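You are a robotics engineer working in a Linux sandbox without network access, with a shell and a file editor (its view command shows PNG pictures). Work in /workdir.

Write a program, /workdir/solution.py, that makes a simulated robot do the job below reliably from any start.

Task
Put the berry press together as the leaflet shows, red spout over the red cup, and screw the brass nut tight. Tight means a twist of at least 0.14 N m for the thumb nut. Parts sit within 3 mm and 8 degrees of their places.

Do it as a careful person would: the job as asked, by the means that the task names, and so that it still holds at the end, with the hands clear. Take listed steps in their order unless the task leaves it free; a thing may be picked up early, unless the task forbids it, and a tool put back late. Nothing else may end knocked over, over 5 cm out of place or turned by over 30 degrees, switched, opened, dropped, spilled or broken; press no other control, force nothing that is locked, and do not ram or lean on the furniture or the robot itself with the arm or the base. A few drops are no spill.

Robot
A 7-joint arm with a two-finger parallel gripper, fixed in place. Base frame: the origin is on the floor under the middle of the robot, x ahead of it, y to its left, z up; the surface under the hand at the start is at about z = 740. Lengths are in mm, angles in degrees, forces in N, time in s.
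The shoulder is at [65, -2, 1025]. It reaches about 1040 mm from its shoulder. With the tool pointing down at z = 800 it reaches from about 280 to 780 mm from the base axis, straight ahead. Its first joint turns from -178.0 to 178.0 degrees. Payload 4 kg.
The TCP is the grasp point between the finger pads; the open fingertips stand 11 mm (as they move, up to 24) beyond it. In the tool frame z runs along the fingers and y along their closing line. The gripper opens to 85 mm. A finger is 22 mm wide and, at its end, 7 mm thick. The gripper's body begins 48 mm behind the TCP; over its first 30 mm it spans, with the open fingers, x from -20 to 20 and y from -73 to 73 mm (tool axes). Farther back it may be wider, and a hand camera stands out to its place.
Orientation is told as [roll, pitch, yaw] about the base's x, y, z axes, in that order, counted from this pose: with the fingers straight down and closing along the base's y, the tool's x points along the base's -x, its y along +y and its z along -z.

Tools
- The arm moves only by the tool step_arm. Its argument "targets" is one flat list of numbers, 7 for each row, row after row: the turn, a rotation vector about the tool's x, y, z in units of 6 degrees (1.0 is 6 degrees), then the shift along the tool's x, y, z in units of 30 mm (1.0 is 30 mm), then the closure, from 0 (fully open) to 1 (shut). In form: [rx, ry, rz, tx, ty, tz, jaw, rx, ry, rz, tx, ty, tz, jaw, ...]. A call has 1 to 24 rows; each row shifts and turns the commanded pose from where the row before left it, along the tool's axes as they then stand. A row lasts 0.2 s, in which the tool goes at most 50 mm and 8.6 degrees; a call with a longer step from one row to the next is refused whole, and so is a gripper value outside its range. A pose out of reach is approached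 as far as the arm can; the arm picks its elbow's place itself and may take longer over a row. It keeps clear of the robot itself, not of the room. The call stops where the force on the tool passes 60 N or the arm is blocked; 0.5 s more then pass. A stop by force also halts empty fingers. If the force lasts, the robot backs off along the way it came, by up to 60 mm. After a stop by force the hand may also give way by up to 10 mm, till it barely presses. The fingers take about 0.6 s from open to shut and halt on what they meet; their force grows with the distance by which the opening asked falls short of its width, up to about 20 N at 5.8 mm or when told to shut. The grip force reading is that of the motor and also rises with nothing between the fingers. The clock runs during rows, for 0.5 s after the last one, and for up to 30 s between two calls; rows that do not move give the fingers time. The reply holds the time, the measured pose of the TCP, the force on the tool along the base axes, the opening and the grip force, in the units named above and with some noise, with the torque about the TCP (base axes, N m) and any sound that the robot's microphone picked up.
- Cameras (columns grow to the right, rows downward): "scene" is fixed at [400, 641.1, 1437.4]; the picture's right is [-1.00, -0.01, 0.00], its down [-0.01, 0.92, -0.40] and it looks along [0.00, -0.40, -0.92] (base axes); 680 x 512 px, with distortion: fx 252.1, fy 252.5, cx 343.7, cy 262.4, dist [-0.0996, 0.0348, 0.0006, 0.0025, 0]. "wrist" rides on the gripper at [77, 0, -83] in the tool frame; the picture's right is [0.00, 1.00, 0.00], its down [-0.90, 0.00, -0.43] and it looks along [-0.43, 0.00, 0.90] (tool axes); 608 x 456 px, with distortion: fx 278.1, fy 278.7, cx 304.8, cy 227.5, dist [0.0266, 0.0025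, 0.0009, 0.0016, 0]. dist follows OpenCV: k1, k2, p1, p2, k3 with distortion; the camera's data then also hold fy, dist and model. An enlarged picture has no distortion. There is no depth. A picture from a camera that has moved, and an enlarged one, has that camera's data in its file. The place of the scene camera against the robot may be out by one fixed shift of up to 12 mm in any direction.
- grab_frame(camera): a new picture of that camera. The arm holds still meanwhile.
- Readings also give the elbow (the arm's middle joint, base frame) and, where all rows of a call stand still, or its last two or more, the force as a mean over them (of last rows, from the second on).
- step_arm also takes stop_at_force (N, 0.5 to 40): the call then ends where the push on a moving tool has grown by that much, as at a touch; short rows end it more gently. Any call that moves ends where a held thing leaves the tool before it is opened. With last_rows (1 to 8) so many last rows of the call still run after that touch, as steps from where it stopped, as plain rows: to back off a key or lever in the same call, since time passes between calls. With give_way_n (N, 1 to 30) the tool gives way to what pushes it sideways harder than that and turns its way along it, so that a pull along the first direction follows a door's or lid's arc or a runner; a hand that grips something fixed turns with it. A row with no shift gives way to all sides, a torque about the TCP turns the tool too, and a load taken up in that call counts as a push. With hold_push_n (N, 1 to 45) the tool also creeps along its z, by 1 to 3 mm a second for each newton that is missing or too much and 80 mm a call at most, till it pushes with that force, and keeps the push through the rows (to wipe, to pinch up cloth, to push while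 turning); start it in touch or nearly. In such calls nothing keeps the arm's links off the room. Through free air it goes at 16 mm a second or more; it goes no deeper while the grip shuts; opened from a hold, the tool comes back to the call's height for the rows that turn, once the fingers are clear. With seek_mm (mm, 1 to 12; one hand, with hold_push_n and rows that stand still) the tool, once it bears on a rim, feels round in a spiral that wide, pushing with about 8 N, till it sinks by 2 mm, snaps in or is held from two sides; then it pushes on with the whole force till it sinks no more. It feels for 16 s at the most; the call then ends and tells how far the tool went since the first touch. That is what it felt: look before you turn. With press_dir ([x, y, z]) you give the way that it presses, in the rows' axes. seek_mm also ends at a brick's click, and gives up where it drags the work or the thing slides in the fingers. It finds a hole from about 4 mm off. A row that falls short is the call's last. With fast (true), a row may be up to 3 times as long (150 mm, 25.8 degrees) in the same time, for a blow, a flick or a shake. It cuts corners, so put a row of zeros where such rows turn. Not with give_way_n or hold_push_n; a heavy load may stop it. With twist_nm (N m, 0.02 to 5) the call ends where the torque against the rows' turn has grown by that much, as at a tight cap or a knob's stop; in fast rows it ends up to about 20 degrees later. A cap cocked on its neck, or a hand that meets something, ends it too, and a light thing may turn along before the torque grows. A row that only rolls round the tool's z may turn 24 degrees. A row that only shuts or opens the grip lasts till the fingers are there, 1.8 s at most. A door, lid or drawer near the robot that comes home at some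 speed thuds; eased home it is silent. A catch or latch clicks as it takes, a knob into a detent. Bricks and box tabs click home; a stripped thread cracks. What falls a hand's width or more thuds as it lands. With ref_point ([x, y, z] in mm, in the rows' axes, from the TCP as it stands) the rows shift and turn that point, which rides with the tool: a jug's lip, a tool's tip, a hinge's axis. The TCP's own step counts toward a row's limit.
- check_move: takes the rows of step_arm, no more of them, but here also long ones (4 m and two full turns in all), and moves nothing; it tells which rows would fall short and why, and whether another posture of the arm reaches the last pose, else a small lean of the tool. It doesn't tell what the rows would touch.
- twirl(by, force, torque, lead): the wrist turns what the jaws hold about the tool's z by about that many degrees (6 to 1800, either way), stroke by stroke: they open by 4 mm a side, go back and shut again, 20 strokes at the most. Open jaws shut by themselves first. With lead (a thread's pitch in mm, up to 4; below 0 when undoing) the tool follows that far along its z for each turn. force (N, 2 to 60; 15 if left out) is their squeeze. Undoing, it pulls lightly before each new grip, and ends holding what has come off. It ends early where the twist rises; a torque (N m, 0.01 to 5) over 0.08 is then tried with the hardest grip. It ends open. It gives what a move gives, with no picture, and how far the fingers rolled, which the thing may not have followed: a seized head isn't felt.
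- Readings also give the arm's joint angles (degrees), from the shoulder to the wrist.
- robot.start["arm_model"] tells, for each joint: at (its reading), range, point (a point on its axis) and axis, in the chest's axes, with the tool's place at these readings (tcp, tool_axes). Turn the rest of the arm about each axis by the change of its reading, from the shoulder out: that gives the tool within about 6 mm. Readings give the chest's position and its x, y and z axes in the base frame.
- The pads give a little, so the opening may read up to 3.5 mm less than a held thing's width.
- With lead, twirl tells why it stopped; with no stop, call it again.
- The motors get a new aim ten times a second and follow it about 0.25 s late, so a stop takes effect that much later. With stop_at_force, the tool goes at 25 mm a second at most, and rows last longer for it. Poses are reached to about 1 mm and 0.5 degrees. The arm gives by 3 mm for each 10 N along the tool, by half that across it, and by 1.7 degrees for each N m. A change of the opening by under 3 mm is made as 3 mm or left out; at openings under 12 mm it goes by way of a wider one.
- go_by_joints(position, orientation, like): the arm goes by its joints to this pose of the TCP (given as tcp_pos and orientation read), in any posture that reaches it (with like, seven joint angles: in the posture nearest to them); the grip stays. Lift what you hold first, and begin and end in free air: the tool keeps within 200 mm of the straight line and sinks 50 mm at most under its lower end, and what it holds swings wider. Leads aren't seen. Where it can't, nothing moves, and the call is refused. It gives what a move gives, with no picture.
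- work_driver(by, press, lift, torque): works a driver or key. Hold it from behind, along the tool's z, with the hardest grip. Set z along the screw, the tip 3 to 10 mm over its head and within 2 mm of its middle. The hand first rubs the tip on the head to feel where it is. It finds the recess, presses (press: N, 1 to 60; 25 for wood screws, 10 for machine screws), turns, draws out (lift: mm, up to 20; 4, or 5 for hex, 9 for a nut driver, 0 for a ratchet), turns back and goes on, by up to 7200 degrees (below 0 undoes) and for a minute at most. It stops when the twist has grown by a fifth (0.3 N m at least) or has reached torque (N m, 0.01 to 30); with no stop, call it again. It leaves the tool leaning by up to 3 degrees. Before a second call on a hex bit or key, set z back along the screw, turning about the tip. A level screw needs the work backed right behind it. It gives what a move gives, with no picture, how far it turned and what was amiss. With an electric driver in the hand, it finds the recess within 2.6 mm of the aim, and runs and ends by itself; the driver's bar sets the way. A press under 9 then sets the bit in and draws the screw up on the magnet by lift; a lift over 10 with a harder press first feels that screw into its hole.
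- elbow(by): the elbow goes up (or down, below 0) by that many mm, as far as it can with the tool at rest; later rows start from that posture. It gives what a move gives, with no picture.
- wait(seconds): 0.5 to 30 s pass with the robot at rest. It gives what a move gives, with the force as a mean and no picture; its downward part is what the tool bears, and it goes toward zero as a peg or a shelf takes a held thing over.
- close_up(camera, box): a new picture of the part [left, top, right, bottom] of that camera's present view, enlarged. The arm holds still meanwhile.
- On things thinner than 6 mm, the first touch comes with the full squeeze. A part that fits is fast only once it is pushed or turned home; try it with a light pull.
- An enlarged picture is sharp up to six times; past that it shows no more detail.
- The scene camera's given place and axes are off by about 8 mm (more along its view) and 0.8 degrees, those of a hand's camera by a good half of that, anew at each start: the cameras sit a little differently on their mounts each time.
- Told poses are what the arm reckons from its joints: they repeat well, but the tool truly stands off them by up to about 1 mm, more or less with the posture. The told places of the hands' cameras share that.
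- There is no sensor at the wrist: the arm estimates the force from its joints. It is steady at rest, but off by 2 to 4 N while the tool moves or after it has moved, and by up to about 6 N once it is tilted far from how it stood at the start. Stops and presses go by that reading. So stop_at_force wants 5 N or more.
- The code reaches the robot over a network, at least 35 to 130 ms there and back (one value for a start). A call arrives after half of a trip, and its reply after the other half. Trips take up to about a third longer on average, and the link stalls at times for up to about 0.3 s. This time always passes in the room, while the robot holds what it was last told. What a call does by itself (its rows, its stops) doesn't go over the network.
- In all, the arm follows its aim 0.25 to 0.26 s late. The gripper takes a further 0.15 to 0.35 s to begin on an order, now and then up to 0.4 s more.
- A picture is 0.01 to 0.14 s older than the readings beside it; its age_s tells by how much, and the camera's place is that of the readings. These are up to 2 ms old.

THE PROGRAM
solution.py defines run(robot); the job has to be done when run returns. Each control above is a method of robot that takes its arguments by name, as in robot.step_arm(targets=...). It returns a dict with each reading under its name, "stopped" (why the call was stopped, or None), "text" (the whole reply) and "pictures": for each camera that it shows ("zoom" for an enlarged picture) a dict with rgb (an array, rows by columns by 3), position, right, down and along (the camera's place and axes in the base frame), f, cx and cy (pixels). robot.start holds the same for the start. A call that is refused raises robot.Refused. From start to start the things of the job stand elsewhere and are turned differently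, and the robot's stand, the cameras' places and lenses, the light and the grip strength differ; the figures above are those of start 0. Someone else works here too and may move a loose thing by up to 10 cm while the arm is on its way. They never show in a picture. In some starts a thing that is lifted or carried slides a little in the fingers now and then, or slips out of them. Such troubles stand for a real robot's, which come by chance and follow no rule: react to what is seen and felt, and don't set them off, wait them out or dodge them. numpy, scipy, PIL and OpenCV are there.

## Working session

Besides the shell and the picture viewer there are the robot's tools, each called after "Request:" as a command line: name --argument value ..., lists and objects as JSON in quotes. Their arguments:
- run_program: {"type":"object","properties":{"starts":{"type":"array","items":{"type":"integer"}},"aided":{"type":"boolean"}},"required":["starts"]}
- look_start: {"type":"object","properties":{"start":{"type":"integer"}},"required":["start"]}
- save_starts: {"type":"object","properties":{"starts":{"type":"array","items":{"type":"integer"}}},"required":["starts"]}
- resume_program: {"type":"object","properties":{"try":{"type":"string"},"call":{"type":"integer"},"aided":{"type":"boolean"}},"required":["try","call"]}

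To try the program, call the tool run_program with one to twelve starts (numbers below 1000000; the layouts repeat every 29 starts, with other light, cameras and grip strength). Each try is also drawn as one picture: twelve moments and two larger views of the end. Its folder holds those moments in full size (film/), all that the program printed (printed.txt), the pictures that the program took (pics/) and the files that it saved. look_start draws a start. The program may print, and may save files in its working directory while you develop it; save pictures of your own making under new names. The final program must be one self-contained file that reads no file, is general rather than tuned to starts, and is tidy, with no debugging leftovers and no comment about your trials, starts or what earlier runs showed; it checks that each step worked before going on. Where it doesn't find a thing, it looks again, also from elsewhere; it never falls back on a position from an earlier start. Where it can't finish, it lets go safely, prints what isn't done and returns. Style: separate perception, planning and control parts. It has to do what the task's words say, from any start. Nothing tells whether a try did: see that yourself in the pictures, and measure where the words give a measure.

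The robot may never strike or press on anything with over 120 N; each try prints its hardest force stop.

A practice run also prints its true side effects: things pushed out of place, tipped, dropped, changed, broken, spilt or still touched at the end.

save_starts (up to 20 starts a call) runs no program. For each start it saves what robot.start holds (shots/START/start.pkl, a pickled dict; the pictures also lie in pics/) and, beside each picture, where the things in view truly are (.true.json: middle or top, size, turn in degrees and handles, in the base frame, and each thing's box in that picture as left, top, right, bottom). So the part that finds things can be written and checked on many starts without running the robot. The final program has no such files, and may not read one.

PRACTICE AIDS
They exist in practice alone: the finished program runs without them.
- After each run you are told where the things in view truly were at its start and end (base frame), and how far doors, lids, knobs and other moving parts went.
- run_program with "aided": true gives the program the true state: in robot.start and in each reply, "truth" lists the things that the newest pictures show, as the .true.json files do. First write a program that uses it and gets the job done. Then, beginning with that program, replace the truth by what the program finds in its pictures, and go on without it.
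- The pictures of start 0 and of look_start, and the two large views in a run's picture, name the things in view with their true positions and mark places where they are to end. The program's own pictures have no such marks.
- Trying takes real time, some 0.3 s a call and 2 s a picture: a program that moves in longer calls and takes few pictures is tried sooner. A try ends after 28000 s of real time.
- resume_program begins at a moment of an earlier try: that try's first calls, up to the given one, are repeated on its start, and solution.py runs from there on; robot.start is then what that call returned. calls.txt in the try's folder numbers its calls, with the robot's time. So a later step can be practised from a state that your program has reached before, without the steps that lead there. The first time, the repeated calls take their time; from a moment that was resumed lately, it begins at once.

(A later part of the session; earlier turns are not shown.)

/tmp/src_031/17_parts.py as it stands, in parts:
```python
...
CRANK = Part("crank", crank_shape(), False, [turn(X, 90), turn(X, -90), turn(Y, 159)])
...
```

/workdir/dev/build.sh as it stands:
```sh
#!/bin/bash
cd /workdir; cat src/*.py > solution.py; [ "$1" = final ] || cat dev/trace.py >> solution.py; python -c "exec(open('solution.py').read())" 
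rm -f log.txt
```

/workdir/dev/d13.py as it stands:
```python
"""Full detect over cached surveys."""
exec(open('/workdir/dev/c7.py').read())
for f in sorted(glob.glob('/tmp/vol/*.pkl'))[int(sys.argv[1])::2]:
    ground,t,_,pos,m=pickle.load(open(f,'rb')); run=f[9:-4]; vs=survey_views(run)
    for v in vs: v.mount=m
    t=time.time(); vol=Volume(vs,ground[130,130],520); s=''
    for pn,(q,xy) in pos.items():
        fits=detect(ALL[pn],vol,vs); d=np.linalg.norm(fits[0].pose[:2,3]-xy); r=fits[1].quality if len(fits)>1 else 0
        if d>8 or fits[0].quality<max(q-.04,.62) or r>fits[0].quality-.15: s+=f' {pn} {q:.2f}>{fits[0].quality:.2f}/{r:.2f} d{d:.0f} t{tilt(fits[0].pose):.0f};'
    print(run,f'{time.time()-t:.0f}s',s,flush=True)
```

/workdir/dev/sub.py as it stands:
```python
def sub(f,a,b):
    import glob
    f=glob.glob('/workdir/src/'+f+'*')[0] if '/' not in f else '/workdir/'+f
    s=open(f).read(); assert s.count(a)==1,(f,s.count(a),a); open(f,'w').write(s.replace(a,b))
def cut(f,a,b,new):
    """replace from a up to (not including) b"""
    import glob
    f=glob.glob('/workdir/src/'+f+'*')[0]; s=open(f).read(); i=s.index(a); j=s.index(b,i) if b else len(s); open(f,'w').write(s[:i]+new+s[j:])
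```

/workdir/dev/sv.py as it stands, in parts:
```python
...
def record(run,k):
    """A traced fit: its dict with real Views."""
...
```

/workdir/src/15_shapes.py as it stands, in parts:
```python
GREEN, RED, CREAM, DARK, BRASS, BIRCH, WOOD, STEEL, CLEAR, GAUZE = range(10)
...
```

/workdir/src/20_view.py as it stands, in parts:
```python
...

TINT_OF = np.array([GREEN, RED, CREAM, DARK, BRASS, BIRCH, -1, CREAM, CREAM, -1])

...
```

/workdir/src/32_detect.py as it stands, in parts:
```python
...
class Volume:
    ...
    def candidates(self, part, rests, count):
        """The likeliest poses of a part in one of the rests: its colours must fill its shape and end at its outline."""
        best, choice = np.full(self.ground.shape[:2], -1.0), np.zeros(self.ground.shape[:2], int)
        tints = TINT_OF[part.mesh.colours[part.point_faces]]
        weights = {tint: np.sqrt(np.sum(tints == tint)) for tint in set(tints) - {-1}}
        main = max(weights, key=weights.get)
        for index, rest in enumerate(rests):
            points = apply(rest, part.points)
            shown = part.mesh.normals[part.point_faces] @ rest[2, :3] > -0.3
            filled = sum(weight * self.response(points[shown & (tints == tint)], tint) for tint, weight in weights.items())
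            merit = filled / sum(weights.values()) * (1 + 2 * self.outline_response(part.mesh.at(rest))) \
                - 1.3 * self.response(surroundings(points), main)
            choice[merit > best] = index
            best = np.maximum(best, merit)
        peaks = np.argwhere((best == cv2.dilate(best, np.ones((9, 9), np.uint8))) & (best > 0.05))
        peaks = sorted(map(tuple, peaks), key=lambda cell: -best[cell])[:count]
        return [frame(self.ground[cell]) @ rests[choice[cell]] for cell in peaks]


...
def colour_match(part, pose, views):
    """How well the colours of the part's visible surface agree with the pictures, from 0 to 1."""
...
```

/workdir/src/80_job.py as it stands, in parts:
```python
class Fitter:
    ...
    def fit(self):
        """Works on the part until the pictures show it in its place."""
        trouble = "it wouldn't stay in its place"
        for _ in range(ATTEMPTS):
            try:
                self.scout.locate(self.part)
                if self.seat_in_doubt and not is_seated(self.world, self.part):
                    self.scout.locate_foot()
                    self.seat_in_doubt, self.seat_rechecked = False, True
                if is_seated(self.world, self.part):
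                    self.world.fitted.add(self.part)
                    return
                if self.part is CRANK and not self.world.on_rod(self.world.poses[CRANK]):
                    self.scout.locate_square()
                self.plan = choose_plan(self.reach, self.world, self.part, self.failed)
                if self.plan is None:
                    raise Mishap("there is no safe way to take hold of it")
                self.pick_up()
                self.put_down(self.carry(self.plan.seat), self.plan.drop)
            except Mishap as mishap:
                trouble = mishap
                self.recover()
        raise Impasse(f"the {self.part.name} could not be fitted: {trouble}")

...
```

```bash
cd /workdir; cat src/40_reach.py src/42_plan.py
```

```text
# ======================================================================================
# Planning
# ======================================================================================

def hand(facing, lean=0.0, side=0.0):
    """A downward tool with its camera towards the bearing `facing`, leaning back from there by `lean`."""
    return turn(Z, facing + 180) @ frame(axes=TOOL_DOWN) @ turn(X, side) @ turn(Y, lean)


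def at_height(pose, z):
    return shift(z=z - pose[2, 3]) @ pose


class Kinematics:
    """The arm's reach, with its elbow up and its wrist unwound."""

    MARGINS = np.array([15, 8, 0, 14, 40, 6, 20])
    MAST_LIMIT = 82.0

    def __init__(self, start):
        model = start["arm_model"]
        chest = frame(start["chest position"], np.array(start["chest axes"], float).T)
        self.rest = np.array(model["at"], float)
        self.low, self.high = np.array(model["range"], float).T + (self.MARGINS, -self.MARGINS)
        self.high[0] = min(self.high[0], self.MAST_LIMIT)
        self.points = apply(chest, model["point"])
        self.axes = unit(np.array(model["axis"], float) @ chest[:3, :3].T)
        self.tool = tool_pose(start)
        self.column = frame(self.points[0] * (1, 1, 0))

    def forward(self, joints):
        """The tool's pose, and a point on and the direction of each joint's axis."""
        spins = Rotation.from_rotvec(self.axes * np.radians(joints - self.rest)[:, None]).as_matrix()
        pose, points, axes = np.eye(4), [], []
        for point, axis, spin in zip(self.points, self.axes, spins):
            points.append(apply(pose, point))
            axes.append(pose[:3, :3] @ axis)
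            pose = pose @ frame(point - spin @ point, spin)
        return pose @ self.tool, np.array(points), np.array(axes)

    def posture(self, tool, joints=None):
        """Joint angles that reach the pose with some travel to spare, or None.

        They are the plain ones, or else those into which the arm comes from `joints`. The elbow swivels
        out of the way where the first joint would take it into the robot's own mast."""
        freedom = np.array([1, 1, 0.1 if joints is None else 1, 1, 1, 1, 1])
        if joints is None:
            joints = np.array([min(self.bearing(tool @ shift(z=-300)), self.high[0]), 30, 0, 70, 0, 60, 0], float)
            spin = Rotation.from_matrix((inverse(self.forward(joints)[0]) @ tool)[:3, :3]).as_quat()
            joints[6] = -wrap(2 * np.degrees(np.arctan2(spin[2], spin[3])))
        for _ in range(30):
            pose, points, axes = self.forward(joints)
            error = np.r_[(tool - pose)[:3, 3], 300 * Rotation.from_matrix((tool @ inverse(pose))[:3, :3]).as_rotvec()]
            if np.linalg.norm(error) < 0.5:
                return joints
            slopes = np.vstack([np.cross(axes, pose[:3, 3] - points).T, 300 * axes.T])
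            for weights in (freedom, np.array([0, 1, 1, 1, 1, 1, 1])):
                step = slopes.T @ np.linalg.solve(slopes * weights ** 2 @ slopes.T + 50 * np.eye(6), error) * weights ** 2
                if joints[0] < self.high[0] or step[0] < 0:
                    break
            joints = np.clip(joints + np.degrees(step) * min(1, 0.5 / np.abs(step).max()), self.low, self.high)
        return None

    @staticmethod
    def cramp(joints):
        """A cost for an elbow that is swivelled far, and for a wrist so straight that small moves whirl its joints."""
        return max(abs(joints[2]) - 30, 0) / 5 + max(26 - abs(joints[5]), 0) / 2

    def track(self, poses, joints=None):
        """The joint angles after following the poses in turn, or None if the arm gets stuck on the way."""
        for pose in poses:
            joints = self.posture(pose, joints)
            if joints is None:
                break
        return joints

    def swing(self, start, goal):
        """The tool's poses on the even move of the joints between two postures."""
        return [self.forward(joints)[0] for joints in np.linspace(start, goal, int(np.abs(goal - start).max() / 2.5) + 2)]

    def bearing(self, pose):
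        return bearing((pose - self.column)[:3, 3])

    def radius(self, pose):
        return float(np.linalg.norm((pose - self.column)[:2, 3]))

    def polar(self, angle, radius, z):
        return self.column @ turn(Z, angle) @ shift(radius, 0, z)

    def overhead(self, pose, z):
        """The pose raised to at least z, and drawn in towards the arm's column or righted as far as reach demands."""
        raised = at_height(pose, max(z, pose[2, 3]))
        eased = (frame(-pull * heading(self.bearing(pose))) @ between(raised, aligned(raised, -Z), share)
                 for share, pull in itertools.product((0, 0.35, 0.7), (0, 25, 50, 80, 120, 170)))
        return next((pose for pose in eased if self.posture(pose) is not None), raised)

    def strain(self, tools):
        """A cheap estimate of how awkward poses are; infinite where they are out of the question."""
        def bearings(vectors):
            return np.degrees(np.arctan2(vectors[..., 1], vectors[..., 0]))

        ahead, along, place = tools[..., :3, 0], tools[..., :3, 2], tools[..., :3, 3] - self.points[1]
        turned, wrist = wrap(bearings(ahead + 0.5 * along) - bearings(place)), place - 310 * along
        stretch, aside = np.linalg.norm(wrist, axis=-1), np.linalg.norm(wrist[..., :2], axis=-1)
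        cost = 2 * (turned / 90) ** 2 + np.maximum(stretch - 690, 0) / 12 + np.maximum(320 - aside, 0) / 20 \
            + np.maximum(bearings(wrist) - self.high[0], 0) / 8
        return np.where((along[..., 2] > 0.15) | (stretch > 732) | (aside < 230), np.inf, cost)


TRAVEL_HEIGHT = 330.0
BACK_OFF = 70.0
ATTEMPTS = 10
RELEASE_PLAY = 7.0
DROPS = (0, 4, 8, 14, 24, 36)
ALL_ROUND = range(0, 360, 15)
SPINS = np.array([turn(Z, yaw) for yaw in ALL_ROUND])


class World:
    """Where the things stand; `clutter` holds points on the unknown ones, `sites` points known to be on the table."""

    def __init__(self, table):
        self.table = table
        self.poses, self.fitted, self.clutter, self.sites = {}, set(), np.zeros((0, 3)), []

    def note(self, part, pose):
        """Records a measured pose. What seems nearly on the table is on it, and no loose part reaches into it."""
        height = apply(pose, part.points)[:, 2].min() - self.table
        rests = abs(height) < 4 or (height < 0 and part is not FOOT)
        self.poses[part] = shift(z=-height * rests) @ pose
        self.sites += list(apply(pose, rectangle(128, 62, 0) if part is FOOT else [part.middle])[:, :2])

    def clear(self, points):
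        """Forgets the clutter over and under the points of a thing that has become known."""
        self.clutter = self.clutter[cKDTree(points[:, :2]).query(self.clutter[:, :2])[0] > 8]

    @property
    def travel_level(self):
        return self.table + TRAVEL_HEIGHT

    def meshes(self, near, *without):
        return [part.mesh.at(pose) for part, pose in self.poses.items()
                if part not in without and np.linalg.norm((pose - near)[:2, 3]) < 260]

    def space(self, without, clutter_height=np.inf):
        clouds = [apply(pose, part.points) for part, pose in self.poses.items() if part is not without]
        return Space(np.vstack(clouds + [self.clutter[self.clutter[:, 2] < self.table + clutter_height]]), self.table)

    def doubts(self, part):
        """A function that tells how unlikely it is for the part to stay in a pose: it neither floats nor balances."""
        space, slopes = self.space(part, clutter_height=18), np.array([tilt(rest) for rest in part.rests])

        def doubt(pose):
            points = apply(pose, part.points)
            balances = np.abs(slopes - tilt(pose)).min() > 12 and space.distance(points) > 6
            return max(space.gap(points) - 4, 0) / 30 + 0.12 * balances
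        return doubt

    def on_rod(self, pose):
        local = inverse(self.poses[FOOT]) @ pose
        return np.linalg.norm(local[:2, 3]) < 8 and local[2, 3] < ROD_TOP + 2 and tilt(local) < 30

    def rise(self, pose, goal):
        """How far a part has to be lifted straight up on its way to the goal."""
        if not self.on_rod(pose):
            return 50.0
        return 8.0 if self.on_rod(goal) else self.table + ROD_TOP + 10 - pose[2, 3]


class Space:
    """Measures how far points are from the table and from a cloud of obstacles."""

    AMPLE = 14.0

    def __init__(self, cloud, table):
        self.tree, self.table, self.ceiling = cKDTree(cloud), table, cloud[:, 2].max() + self.AMPLE

    def distance(self, points):
        distances = self.tree.query(points[points[:, 2] < self.ceiling], distance_upper_bound=self.AMPLE)[0]
        return distances.min(initial=self.AMPLE)

    def gap(self, points):
        return min(self.distance(points), points[:, 2].min() - self.table)

    def clearance(self, points):
        """Like `gap`, but the table, whose height is well known, may be come nearer to."""
        return min(self.distance(points), 2.5 * (points[:, 2].min() - self.table))


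@cache
def hand_points(opening):
    gripper, camera = hand_shape(opening)
    fine, coarse = gripper.scatter(3.5)[0], (gripper + camera).scatter(9.0)[0]
    return np.vstack([fine[fine[:, 2] > -25], coarse[coarse[:, 2] <= -25]])


@cache
def hand_corners(opening):
    points = hand_points(opening)
    return points[ConvexHull(points).vertices]


@dataclass(eq=False)
class Grip:
    """The tool's pose in the part's frame, the width it holds, and how far the jaws open on each side.

    `way` is the direction, in the tool's frame, from which the hand comes and in which it leaves."""
    tool: np.ndarray
    width: float
    play: float
    way: np.ndarray
    cost: float

    def backed(self, tool, distance):
        return tool @ frame(distance * self.way)


def grips(points, width, depth, leans, plays=(10, 5), side=0, from_above=False, cost=0):
    """Grips whose fingertips go `depth` past a point; the first lean and play are preferred."""
    found = []
    for point, lean, play in itertools.product(points, leans, plays):
        tool = frame(point) @ hand(0, lean, -side * np.sign(point[1])) @ shift(z=depth - fingertip_reach(width))
        found.append(Grip(tool, width, play, tool[2, :3] if from_above else -Z,
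                          cost + min(abs(lean - leans[0]) / 10, 7) + (plays[0] - play) / 2))
    return found


def wall_grips(inner, outer, rim, depth, leans):
    """Pinches on a round wall, centred on as much of the leaning pads as lies under its rim."""
    found = []
    for lean in leans:
        slope = np.radians(abs(lean))
        front, back = 11 * np.cos(slope), -11 / np.cos(slope) - depth * np.tan(slope)
        chord = np.sqrt(inner ** 2 - (front - back) ** 2 / 4)
        points = [(-np.sign(lean) * (front + back) / 2, side * (chord + outer) / 2, rim - depth) for side in (1, -1)]
        found += grips(points, round(outer - chord), 0, (lean,), (9,), from_above=True, cost=abs(lean - leans[0]) / 10)
    return found


def corner_grips(width, depth, leans, play):
    """Grips across a low collar, in which only the lowest corners of the leaning pads go `depth` past its top."""
    return [replace(grip, tool=grip.tool @ shift(11 * np.sign(lean))) for lean in leans
            for grip in grips([(0, 0, -depth)], width, 0, (lean,), (play,), cost=abs(lean - leans[0]) / 10)]


def placed(found, yaws=(0,), base=np.eye(4)):
    """Copies of grips, turned about the z of the frame `base`."""
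    return [replace(grip, tool=base @ turn(Z, yaw) @ grip.tool) for grip in found for yaw in yaws]


def end_grips(length, radius):
    """Grips from end to end, down to `radius`, with which a part that lies on its side can be turned round."""
    return placed(grips([(0, 0, radius)], length, 0, (0,), (7,), cost=12), (0, 180), shift(z=length / 2) @ turn(X, -90))


CUP_GRIPS = grips([(0, 0, 46)], 55.5, 10, (20, 5, 35, 50, 70, 90)) + grips([(0, 0, 30)], 54, 8, range(-180, 180, 15), cost=3)
GRIPS = {
    PULP_CUP: CUP_GRIPS,
    JUICE_CUP: CUP_GRIPS,
    BOWL: placed(wall_grips(43.8, 46.2, 66, 16, (40, 30, 50, 20, -30, -45)), ALL_ROUND)
    + placed(wall_grips(41, 46, 0, 3, (45, 35, -35, -45)), ALL_ROUND, OVERTURN)
    + placed(end_grips(66.4, 30), (0, 25, -25, 180, 205, 155)),
    SIEVE: wall_grips(39.6, 42.1, 68, 13, (40, 30, 50, 20, 5, -15, -30, -45))
    + placed(corner_grips(41.5, 6, (0, 25, 40, -25), 11), base=OVERTURN) + end_grips(68, 9),
    AUGER: grips([(0, 0, 80)], 22, 9, (25, 10, 40, 55, 70, 82, 95, 110, 130, -20, -45, -70, -90, -110), (12, 6))
    + grips([(0, 0, 40)], 56, 6, range(-150, 180, 20), (9,), cost=10),
    HOPPER: grips([(0, 55, 30.6), (0, -55, 30.6)], 4, 17, (0, 15, -15), (9,), side=37)
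    + placed(corner_grips(76.5, 5, (40, 50, 25, 0, -25, 65), 4), base=OVERTURN),
    CRANK: placed(grips([(0, 0, 10)], 26, 5.5, (0, 10, -10)) + grips([(0, 0, 11)], 26, 4.5, (20, -20, 30, -30), cost=2), (0, 180))
    + placed(grips([(0, 0, 12)], 26, 3, (0, 10, 20, -10, -20), cost=3), (90, 270))
    + placed(grips([(0, 0, -3)], 26, 3, (0, 20, -20), cost=12), (0, 180), OVERTURN)
    + placed(grips([(0, 0, 0)], 5, 4, (0, 25, -25), cost=12), (0, 180), shift(40, 0, 2.5) @ turn(X, 90))
    + placed(grips([(0, 0, 0)], 5, 4, (0, 25, -25), cost=12), (0, 180), shift(40, 0, 2.5) @ turn(X, -90))
    + placed(grips([(0, 0, 32)], 23.6, 4, (50, 65, 35, 80, 10, -35, -50, -65), (10,), cost=12), range(0, 360, 90), shift(84.7)),
    NUT: grips([(0, 0, 11.5)], 29, 5, (8, 0, 18, -15)) + grips([(0, 0, 12.5)], 29, 4, (30, 45, 60, 75, -30, -45), cost=2.5)
    + grips([(0, 0, 11)], 29, 3, (90, 110, 130, 180, -60, -75), cost=3) + grips([(0, 0, 9.5)], 29, 1.5, (-150, -142, 142), cost=4),
}


@cache
def usable_grips(part):
    """The grips in which the open hand comes in clear of the part itself."""
    space = Space(part.points, -np.inf)
    return [grip for grip in GRIPS[part] if all(
        space.distance(apply(grip.backed(grip.tool, back), hand_points(grip.width + 2 * grip.play))) > 2 for back in (0, 15))]


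@dataclass(eq=False)
class Seat:
    """A place to put a part. The way down begins `entry` above it and may catch at the heights `gates`."""
    pose: np.ndarray
    entry: float
    gates: tuple = ()
    cost: float = 0.0


@dataclass(eq=False)
class Plan:
    """A way to move a part: `held` is its pose in the tool's frame, `drop` its height at release."""
    cost: float
    grip: Grip
    held: np.ndarray
    seat: Seat
    drop: float


def cheapest(costs, limit, surcharge):
    """The least total under the limit of a cost and its dear-to-reckon surcharge, and its index or None."""
    best = None
    for index in np.argsort(costs):
        if costs[index] >= limit:
            break
        total = costs[index] + surcharge(index)
        if total < limit:
            best, limit = index, total
    return limit, best


def likeness(tools, others):
    """A cost for each tool pose that grows with the number of `others` near it."""
    return sum(4 * (np.linalg.norm((tools - other)[:, :3, 3], axis=1) < 150)
               * (np.linalg.norm((tools - other)[:, :3, :3], axis=(1, 2)) < 0.5) for other in others)


class Planner:
    """Chooses a grip that suits both the place where a part is and the place where it goes.

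    It heeds clutter up to `clutter_height`, and lets the part fall by `fall` at most, a little more along the rod."""

    def __init__(self, reach, world, part, clutter_height=np.inf, fall=14):
        self.reach, self.world, self.part, self.fall = reach, world, part, fall
        self.space = world.space(part, clutter_height)
        self.known = {}

    def hazard(self, tool, grip, play, rise):
        """The cost of coming to the tool pose with open jaws and of rising from it with shut ones."""
        key = (grip.width, play, round(rise), *tool[:3].round(1).ravel())
            self.known[key] = self.weigh_hazard(tool, grip, play, rise)

    def weigh_hazard(self, tool, grip, play, rise):
        opened, shut = hand_points(grip.width + 2 * play), hand_points(grip.width)
        gap = min(self.space.clearance(apply(tool, points)) for points in (opened, shut))
        posture = self.reach.posture(tool) if gap >= 3 else None
        if posture is None:
            return np.inf
        back = grip.backed(tool, BACK_OFF)
        above = self.reach.overhead(back, self.world.travel_level)
        way_in = [between(above, back, k / 6) for k in range(6)] + [between(back, tool, share) for share in (0, 0.3, 0.6, 0.8)]
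        way_up = [shift(z=z) @ tool for z in np.arange(12, rise + 28, 20)]
        gap = min([gap] + [self.space.clearance(apply(pose, opened)) for pose in way_in]
                  + [self.space.clearance(apply(pose, shut)) for pose in way_up[:-1]])
        if gap < 3 or self.reach.track([*way_in, tool, *way_up]) is None:
            return np.inf
        return max(11 - gap, 0) ** 2 / 8 + self.reach.cramp(posture)

    def alike(self, pose):
        """The poses that the part can't be told from."""
        return pose @ SPINS if self.part.is_round else pose[None]

    def strain(self, tools, grip):
        """The arm's strain at many tool poses; infinite where the hand would be in the table."""
        lowest = (tools[:, 2, :3] @ hand_corners(grip.width).T).min(axis=1) + tools[:, 2, 3]
        return np.where(lowest > self.world.table + 1, self.reach.strain(tools), np.inf)

    def best_take(self, pose, grip, rise, failed, limit):
        """The cost and the tool's pose of the best way to take the part with this grip."""
        tools = self.alike(pose) @ grip.tool
        cost, index = cheapest(self.strain(tools, grip) + likeness(tools, failed), limit,
                               lambda index: self.hazard(tools[index], grip, grip.play, rise))
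        return cost, None if index is None else tools[index]

    def releases(self, seats):
        """All the poses in which the part may be let go over the seats, their costs, and the seat and drop of each."""
        found = [(shift(z=drop) @ pose, seat.cost + drop / 1.5, (seat, drop)) for drop, seat in itertools.product(DROPS, seats)
                 if drop <= (min(max(seat.gates), self.fall + 10) if seat.gates else self.fall)
                 for pose in self.alike(seat.pose)]
        poses, costs, targets = zip(*found)
        return np.array(poses), np.array(costs), targets

    def best_put(self, releases, grip, held, failed=(), limit=np.inf, suits=lambda seat: True):
        """The best plan under the cost `limit` for putting down a part that is `held` like this, or None."""
        def surcharge(index):
            seat, drop = targets[index]
            lies_on_finger = abs(tools[index][2, 1]) > 0.8
            if lies_on_finger or not suits(seat):
                return np.inf
            return self.hazard(tools[index], grip, RELEASE_PLAY, seat.entry - drop)

        poses, costs, targets = releases
        tools = poses @ inverse(held)
        cost, index = cheapest(self.strain(tools, grip) + likeness(tools, failed) + costs, limit, surcharge)
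        if index is None:
            return None
        seat, drop = targets[index]
        return Plan(cost, grip, held, replace(seat, pose=shift(z=-drop) @ poses[index]), drop)

    def transfers(self, pose, seats, failed=(), **options):
        """Better and better plans from the pose to one of the seats, unlike the `failed` tool poses."""
        if not seats:
            return
        least, releases, rise = np.inf, self.releases(seats), self.world.rise(pose, seats[0].pose)
        for grip in sorted(usable_grips(self.part), key=lambda grip: grip.cost):
            cost, tool = self.best_take(pose, grip, rise, failed, least - grip.cost - releases[1].min())
            if tool is not None:
                plan = self.best_put(releases, grip, inverse(tool) @ pose, failed, least - grip.cost - cost, **options)
                if plan:
                    least = grip.cost + cost + plan.cost
                    yield plan

    def route(self, start, joints, goal, load):
        """The lowest poses over start and goal between which the arm swings the `load` points clear of all else."""
        for height in range(70, 320, 30):
            up, over = (self.reach.overhead(pose, self.world.table + height + pose[2, 3] - apply(pose, load)[:, 2].min())
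                        for pose in (start, goal))
            postures = self.reach.track([between(start, up, k / 6) for k in range(7)], joints), self.reach.posture(over)
            if all(posture is not None for posture in postures) and all(
                    self.space.clearance(apply(shift(z=-sag) @ pose, load)) >= Space.AMPLE
                    for pose in self.reach.swing(*postures) for sag in (0, 8)):
                break
        return up, over
```

```bash
cat /tmp/a0 /tmp/a1; cat /workdir/src/44_seats.py
```

```text
025_start12 97s  pulp cup 0.85>0.79/0.53 d0 t0; sieve 0.91>0.87/0.44 d0 t0; auger 0.63>0.61/0.50 d1 t0;
025_start14 88s  pulp cup 0.94>0.87/0.55 d0 t0;
025_start29 91s  sieve 0.94>0.90/0.68 d0 t0;
025_start33 101s  nut 0.58>0.60/0.19 d0 t0;
025_start37 101s  pulp cup 0.94>0.87/0.51 d1 t0; sieve 1.00>0.95/0.73 d1 t0;
027_start1 94s  bowl 0.80>0.72/0.38 d0 t0;
027_start11 93s 
028_start15 94s 
028_start17 96s  auger 0.64>0.65/0.52 d0 t0;
028_start19 93s 
028_start21 99s  auger 0.56>0.55/0.43 d1 t0; nut 0.51>0.52/0.32 d0 t0;
030_start90 98s  nut 0.53>0.53/0.36 d0 t0;
025_start13 97s  sieve 0.95>0.89/0.31 d0 t0; auger 0.59>0.60/0.53 d1 t0;
025_start2 89s 
025_start32 91s  pulp cup 0.93>0.85/0.58 d1 t0; sieve 0.88>0.79/0.46 d1 t0; nut 0.56>0.53/0.37 d7 t0;
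025_start35 96s  pulp cup 0.90>0.81/0.53 d1 t0;
025_start6 100s  pulp cup 0.87>0.82/0.48 d0 t0; sieve 0.86>0.81/0.63 d0 t0; auger 0.62>0.61/0.43 d1 t67;
027_start10 102s  juice cup 0.86>0.82/0.38 d1 t0;
027_start7 94s 
028_start16 96s 
028_start18 96s  sieve 0.73>0.73/0.61 d0 t0; auger 0.53>0.52/0.50 d0 t0;
028_start20 100s  nut 0.80>0.76/0.43 d0 t0;
028_start22 97s  drying board 0.39>0.39/0.39 d0 t0;
030_start94 92s 


PLACES = {PULP_CUP: (-RING_X, 0, 16), JUICE_CUP: (RING_X, 0, 16), BOWL: (0, 0, 84), SIEVE: (0, 0, 100),
          AUGER: (0, 0, 104), HOPPER: (0, 0, 161), CRANK: (0, 0, 198), NUT: (0, 0, 222)}
GATES = {PULP_CUP: [20], JUICE_CUP: [20], BOWL: [ROD_TOP - 12, 90], SIEVE: [ROD_TOP], AUGER: [ROD_TOP],
         HOPPER: [198, 168], CRANK: [212], NUT: [ROD_TOP]}
NUT_HOME, THREAD_PITCH = 214.5, 1.25


def place_of(world, part):
    return world.poses[FOOT] @ frame(PLACES[part])


def is_seated(world, part):
    error = inverse(place_of(world, part)) @ world.poses[part]
    low = NUT_HOME - PLACES[NUT][2] - 4 if part is NUT else -6
    turned = abs(bearing(error[:3, 0])) if part is BOWL else 0
    return np.linalg.norm(error[:2, 3]) < 3.3 and low < error[2, 3] < 3.5 and max(tilt(error), turned) < 7


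def seats_for(world, part):
    """The ways in which the part goes into its place; the crank has four."""
    place, height = place_of(world, part), PLACES[part][2]
    entry = 30 if part in CUPS else ROD_TOP + 12 - height
    if world.on_rod(world.poses[part]):
        entry = (world.poses[part] - place)[2, 3] + 8
    gates = tuple(gate - height for gate in GATES[part] if gate - height < entry)
    yaws = wrap(bearing((inverse(place) @ world.poses[SQUARE])[:3, 0]) + np.arange(0, 360, 90)) if part is CRANK else [0]
    return [Seat(place @ turn(Z, yaw), entry, gates, abs(yaw) / 60) for yaw in yaws]


def roomy_spots(world, space):
    """A few spots on the table, among the known sites, that are far from other things and from where it may end."""
    hull = ConvexHull(world.sites)
    grid = np.array(list(itertools.product(*(np.arange(low, high, 15) for low, high in zip(hull.min_bound, hull.max_bound)))))
    inside = -np.max(grid @ hull.equations[:, :2].T + hull.equations[:, 2], axis=1)
    grid = np.c_[grid, np.full(len(grid), world.table + 15)][inside > 0]
    room, spots = np.minimum(space.tree.query(grid)[0], 60 + inside[inside > 0]), []
    for index in np.argsort(-room):
        if len(spots) < 5 and all(np.linalg.norm(grid[index] - spot) > 70 for spot, _ in spots):
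            spots.append((grid[index], room[index]))
    return spots


def table_seats(world, part):
    """Free places on the table where the part can rest on its way; upright, roomy and rightly turned ones are cheap."""
    space, place, now, seats = world.space(part), place_of(world, part), world.poses[part], []
    for (spot, room), rest in itertools.product(roomy_spots(world, space), part.rests[::2]):
        pose = frame((*spot[:2], world.table)) @ rest
        if space.distance(apply(pose, part.points)) > 10 and not (part.distance(pose, now) < 40 and part.is_turned_alike(pose, now)):
            askew = 0 if part.is_round else angle_between(pose[:3, 0], place[:3, 0])
            seats.append(Seat(pose, 40, cost=tilt(pose) / 5 + askew / 12 + max(120 - room, 0) / 15))
    return seats


def choose_plan(reach, world, part, failed):
    """A direct plan if there is one, else one that shifts the part to a pose on the table from which it can go on.

    Letting it fall onto the table, where it may roll away, and brushing past doubtful clutter are last resorts."""
    pose, places, rests = world.poses[part], seats_for(world, part), table_seats(world, part)

    def more_upright(than):
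        return [rest for rest in rests if tilt(rest.pose) < tilt(than) - 20]

    @cache
    def leads_on(planner, seat):
        return any(planner.transfers(seat.pose, places + more_upright(seat.pose)))

    for fall, clutter_height in ((4, np.inf), (14, np.inf), (36, 0)):
        planner = Planner(reach, world, part, clutter_height, fall)
        for seats in (places, more_upright(pose), rests):
            plans = list(planner.transfers(pose, seats, failed, suits=lambda seat: seat.gates or leads_on(planner, seat)))
            if plans:
                return plans[-1]
    return None


def viewpoint(point, facing, lean, z):
    """The tool's pose at the height z from which its camera looks at the point, past the fingers."""
    tool = hand(facing, lean)
    eye, sight = apply(tool, CAMERA), (tool @ turn(Y, -13.5))[:3, 2]
    return frame(point - eye - sight * (point[2] - z - eye[2]) / sight[2]) @ tool


def viewpoints(reach, world, part, pose):
    """Tool poses at the travel level that show a part, each from a side well different from those before."""
    middle, points = apply(pose, part.middle), apply(pose, part.points[::len(part.points) // 60 + 1])
    screens, space, rated, sights = world.meshes(pose, part), Space(world.clutter, -np.inf), [], []
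    for facing, lean in itertools.product(range(-90, 91, 30), (0, 20, 32, 44)):
        tool = viewpoint(middle, reach.bearing(pose) + facing, lean, world.travel_level)
        eye, posture = apply(tool, CAMERA), reach.posture(tool) if reach.strain(tool) < np.inf else None
        if posture is not None:
            blocked = hidden(points, eye, screens).mean() + (space.distance(np.linspace(middle, eye, 25)[2:]) < 8)
            rated.append((reach.strain(tool) + reach.cramp(posture) + 8 * blocked + abs(lean - 38) / 20, tool, eye - middle))
    while rated:
        rated.sort(key=lambda option: option[0] + sum(max(38 - angle_between(option[2], other), 0) / 3 for other in sights))
        _, tool, sight = rated.pop(0)
        sights.append(sight)
        yield tool


def sighting_pose(reach, tool, screens, target):
    """A pose near `tool` from which the camera looks steeply at the target, past the `screens` that ride with it."""
    rated = []
    for radius, angle in itertools.product(range(0, 140, 15), range(0, 360, 20)):
        pose = frame(radius * heading(angle)) @ tool
        own = apply(inverse(pose), target + np.vstack([circle(16, 0, 12), circle(8, 0, 6)]))
        off_axis = angle_between(own.mean(axis=0) - CAMERA, turn(Y, -25.5)[:3, 2])
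        if off_axis < 32 and not hidden(own, CAMERA, screens).any():
            rated.append((angle_between(apply(pose, CAMERA) - target, Z) + radius / 10 + reach.strain(pose), pose))
    rated.sort(key=lambda option: option[0])
    return next((pose for _, pose in rated if reach.posture(pose) is not None), None)


STROKE = np.linspace(45, -45, 12)


def nut_hold(centre, facing, lean):
    return frame(centre) @ hand(facing, lean) @ shift(z=4 - fingertip_reach(29))


def screwing_stance(reach, world, centre):
    """The facing and the least lean with which the hand can make whole strokes round the nut."""
    planner, grip = Planner(reach, world, NUT, clutter_height=0), GRIPS[NUT][0]
    for lean, aside in itertools.product((0, 6, 12, 18, 24, 30), (0, -15, 15)):
        facing = reach.bearing(frame(centre)) + aside
        if all(planner.hazard(nut_hold(centre, facing + angle, lean), grip, RELEASE_PLAY, 10) < 6 for angle in STROKE[[0, 5, -1]]):
            return facing, lean
    return None
```

```bash
cd /workdir; cat /tmp/a0 /tmp/a1 | grep "031_\|start9[57]"; cat > dev/k1.py <<'E'
exec(open('/workdir/dev/c7.py').read())
out=[]
for run in [r.split('/')[-1] for r in sorted(glob.glob('/workdir/runs/031_start*')+glob.glob('/workdir/runs/028_start*'))]:
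    ks=[(int(m[1]),m[2]) for m in re.finditer(r'o(\d+) (inspect|watch) crank',open(f'/workdir/runs/{run}/log.txt').read())]
    s=''
    for k,kind in [x for x in ks if x[1]=='inspect']+[x for x in ks if x[1]=='watch'][:2]:
        d=record(run,k); TINT_OF[WOOD]=-1; a=colour_match(CRANK,d['fit'],d['views']); TINT_OF[WOOD]=WOOD; b=colour_match(CRANK,d['fit'],d['views'])
        s+=f' {kind[0]}{a:.2f}>{b:.2f}'
    print(run[9:],s,flush=True)
E
OMP_NUM_THREADS=1 python dev/k1.py
```

```text
15  i0.90>0.90 i0.97>0.97 w0.93>0.87 w0.95>0.95
16  i0.88>0.92 i0.98>0.97 w0.87>0.83 w0.90>0.91
17  i0.73>0.83 i0.92>0.91 w0.67>0.75 w0.93>0.91
18  i0.88>0.91 i0.95>0.95 w0.80>0.85 w0.80>0.84
19  i0.83>0.89 i0.99>0.98 w0.77>0.78 w0.94>0.94
20  i0.88>0.92 i0.97>0.97 w0.72>0.74 w0.90>0.91
21  i0.86>0.91 i0.98>0.98 w0.69>0.79 w0.96>0.93
22  i0.82>0.88 i0.97>0.98 w0.62>0.62 w0.69>0.69
87  i0.77>0.85 i0.98>0.98 w0.59>0.59 w0.95>0.95
88  i0.86>0.91 i0.99>0.84 w0.89>0.91 w0.95>0.93
89  i0.85>0.89 i0.96>0.95 w0.72>0.78 w0.82>0.85
91  i0.79>0.87 i0.95>0.96 w0.92>0.94 w0.95>0.95
92 
93  i0.91>0.93 i0.97>0.91 w0.81>0.85 w0.94>0.92
96  i0.90>0.48 i0.87>0.47 i0.94>0.42 i0.86>0.47 i0.74>0.42 i0.70>0.39 i0.94>0.79 i0.98>0.91 w1.00>0.79 w1.00>0.74
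98  i0.93>0.95 i0.96>0.97 w0.85>0.90 w0.94>0.96
```

```bash
cd /workdir; python - <<'E'
exec(open('/workdir/dev/sub.py').read())
sub('20','BRASS, BIRCH, -1, CREAM, CREAM, -1])','BRASS, BIRCH, WOOD, CREAM, CREAM, -1])')
sub('32','for tint in set(tints) - {-1}}\n        main','for tint in set(tints) - {-1, WOOD}}\n        main')
E
grep -c WOOD src/15_shapes.py; dev/build.sh; sleep 60; cat /tmp/a0 /tmp/a1 | grep "031_\|start9[57]"; cat src/15_shapes.py | head -42
```

```text
2
030_start95 94s 
030_start97 86s 

GREEN, RED, CREAM, DARK, BRASS, BIRCH, WOOD, STEEL, CLEAR, GAUZE = range(10)
RING_X = 90.0
ROD_TOP = 227.5
CAMERA = np.array([77.0, 0, -83])


def rod_shape(bottom):
    return lathe([(4, bottom), (4, ROD_TOP - 2.5), (2.9, ROD_TOP), (0, ROD_TOP)], STEEL, 24)


def foot_shape():
    """Origin under the rod, x towards the juice ring, the key on the -y side."""
    plate = loft([rounded(128, 62, 30, 0), rounded(128, 62, 30, 13), rounded(126, 60, 28, 15),
                  rounded(0, 0, 0, 15)], GREEN)
    ring = lathe([(29, 14), (29, 20), (27, 20), (27, 14)], GREEN, 32)
    column = lathe([(46, 14), (46, 15), (31, 29), (29, 39), (31, 64), (40, 79), (40, 92), (38, 94), (0, 94)], GREEN)
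    key = loft([rectangle(6.5, 4, 76.5), rectangle(6.5, 4, 87), rectangle(5, 2.5, 90), rectangle(0, 0, 90)], BRASS)
    return plate + ring.at(shift(RING_X)) + ring.at(shift(-RING_X)) + column + rod_shape(93) + key.at(shift(y=-43))


def cup_shape(colour):
    return lathe([(0, 0), (24.2, 0), (28, 58), (25.4, 58), (22.3, 3), (0, 3)], colour)


def bowl_shape():
    """The red spout points along x."""
    body = lathe([(4.6, 16), (4.6, 12), (41, 12), (41, 0), (46.5, 0), (46.5, 15), (46.3, 66.4), (43.9, 66.4), (42.9, 16),
                  (4.6, 16), (4.6, 12)], [CREAM] * 5 + [CLEAR] * 3 + [CREAM] * 2)
    return body + pipe([(44, 27), (74, 21), (84, 11)], 6, RED) + pipe([(-44, 30), (-76, 23), (-83, 13)], 9.3, CREAM)


def sieve_shape():
    return lathe([(4.8, 3), (4.8, 0), (20.2, 0), (21.2, 3), (40, 38), (42.2, 38), (42.2, 68), (39.7, 68), (39.7, 38),
                  (18.8, 3), (4.8, 3), (4.8, 0)], [RED] * 3 + [GAUZE] + [RED] * 4 + [GAUZE] + [RED] * 2)


def square_shape():
    """The auger's driving end, in the auger's frame."""
    return loft([rectangle(7, 7, 93), rectangle(7, 7, 106), rectangle(5.8, 5.8, 108), rectangle(0, 0, 108)], STEEL)
```

```bash
cd /workdir; sleep 240; cat /tmp/a0 /tmp/a1 | grep "031_\|start9[57]"; pgrep -f d13.py | wc -l
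```

```text
030_start95 94s 
031_start87 88s 
031_start89 76s 
031_start92 80s 
030_start97 86s 
031_start88 105s  bowl 0.77>0.70/0.39 d0 t0; auger 0.70>0.70/0.59 d0 t0;
031_start91 83s 
031_start93 86s 
2
```

```bash
cd /workdir; sleep 45; cat /tmp/a0 /tmp/a1 | grep "031_start9[68]"; python - <<'E'
exec(open('/workdir/dev/sub.py').read())
sub('80','''            except Mishap as mishap:
                trouble = mishap''','''            except (Mishap, self.arm.robot.Refused) as mishap:
                trouble = mishap''')
E
dev/build.sh; pgrep -f d13.py | wc -l
```

```text
031_start96 94s  drying board 0.80>0.52/0.50 d0 t0; sieve 0.83>0.83/0.71 d0 t0;
031_start98 87s 
0
```

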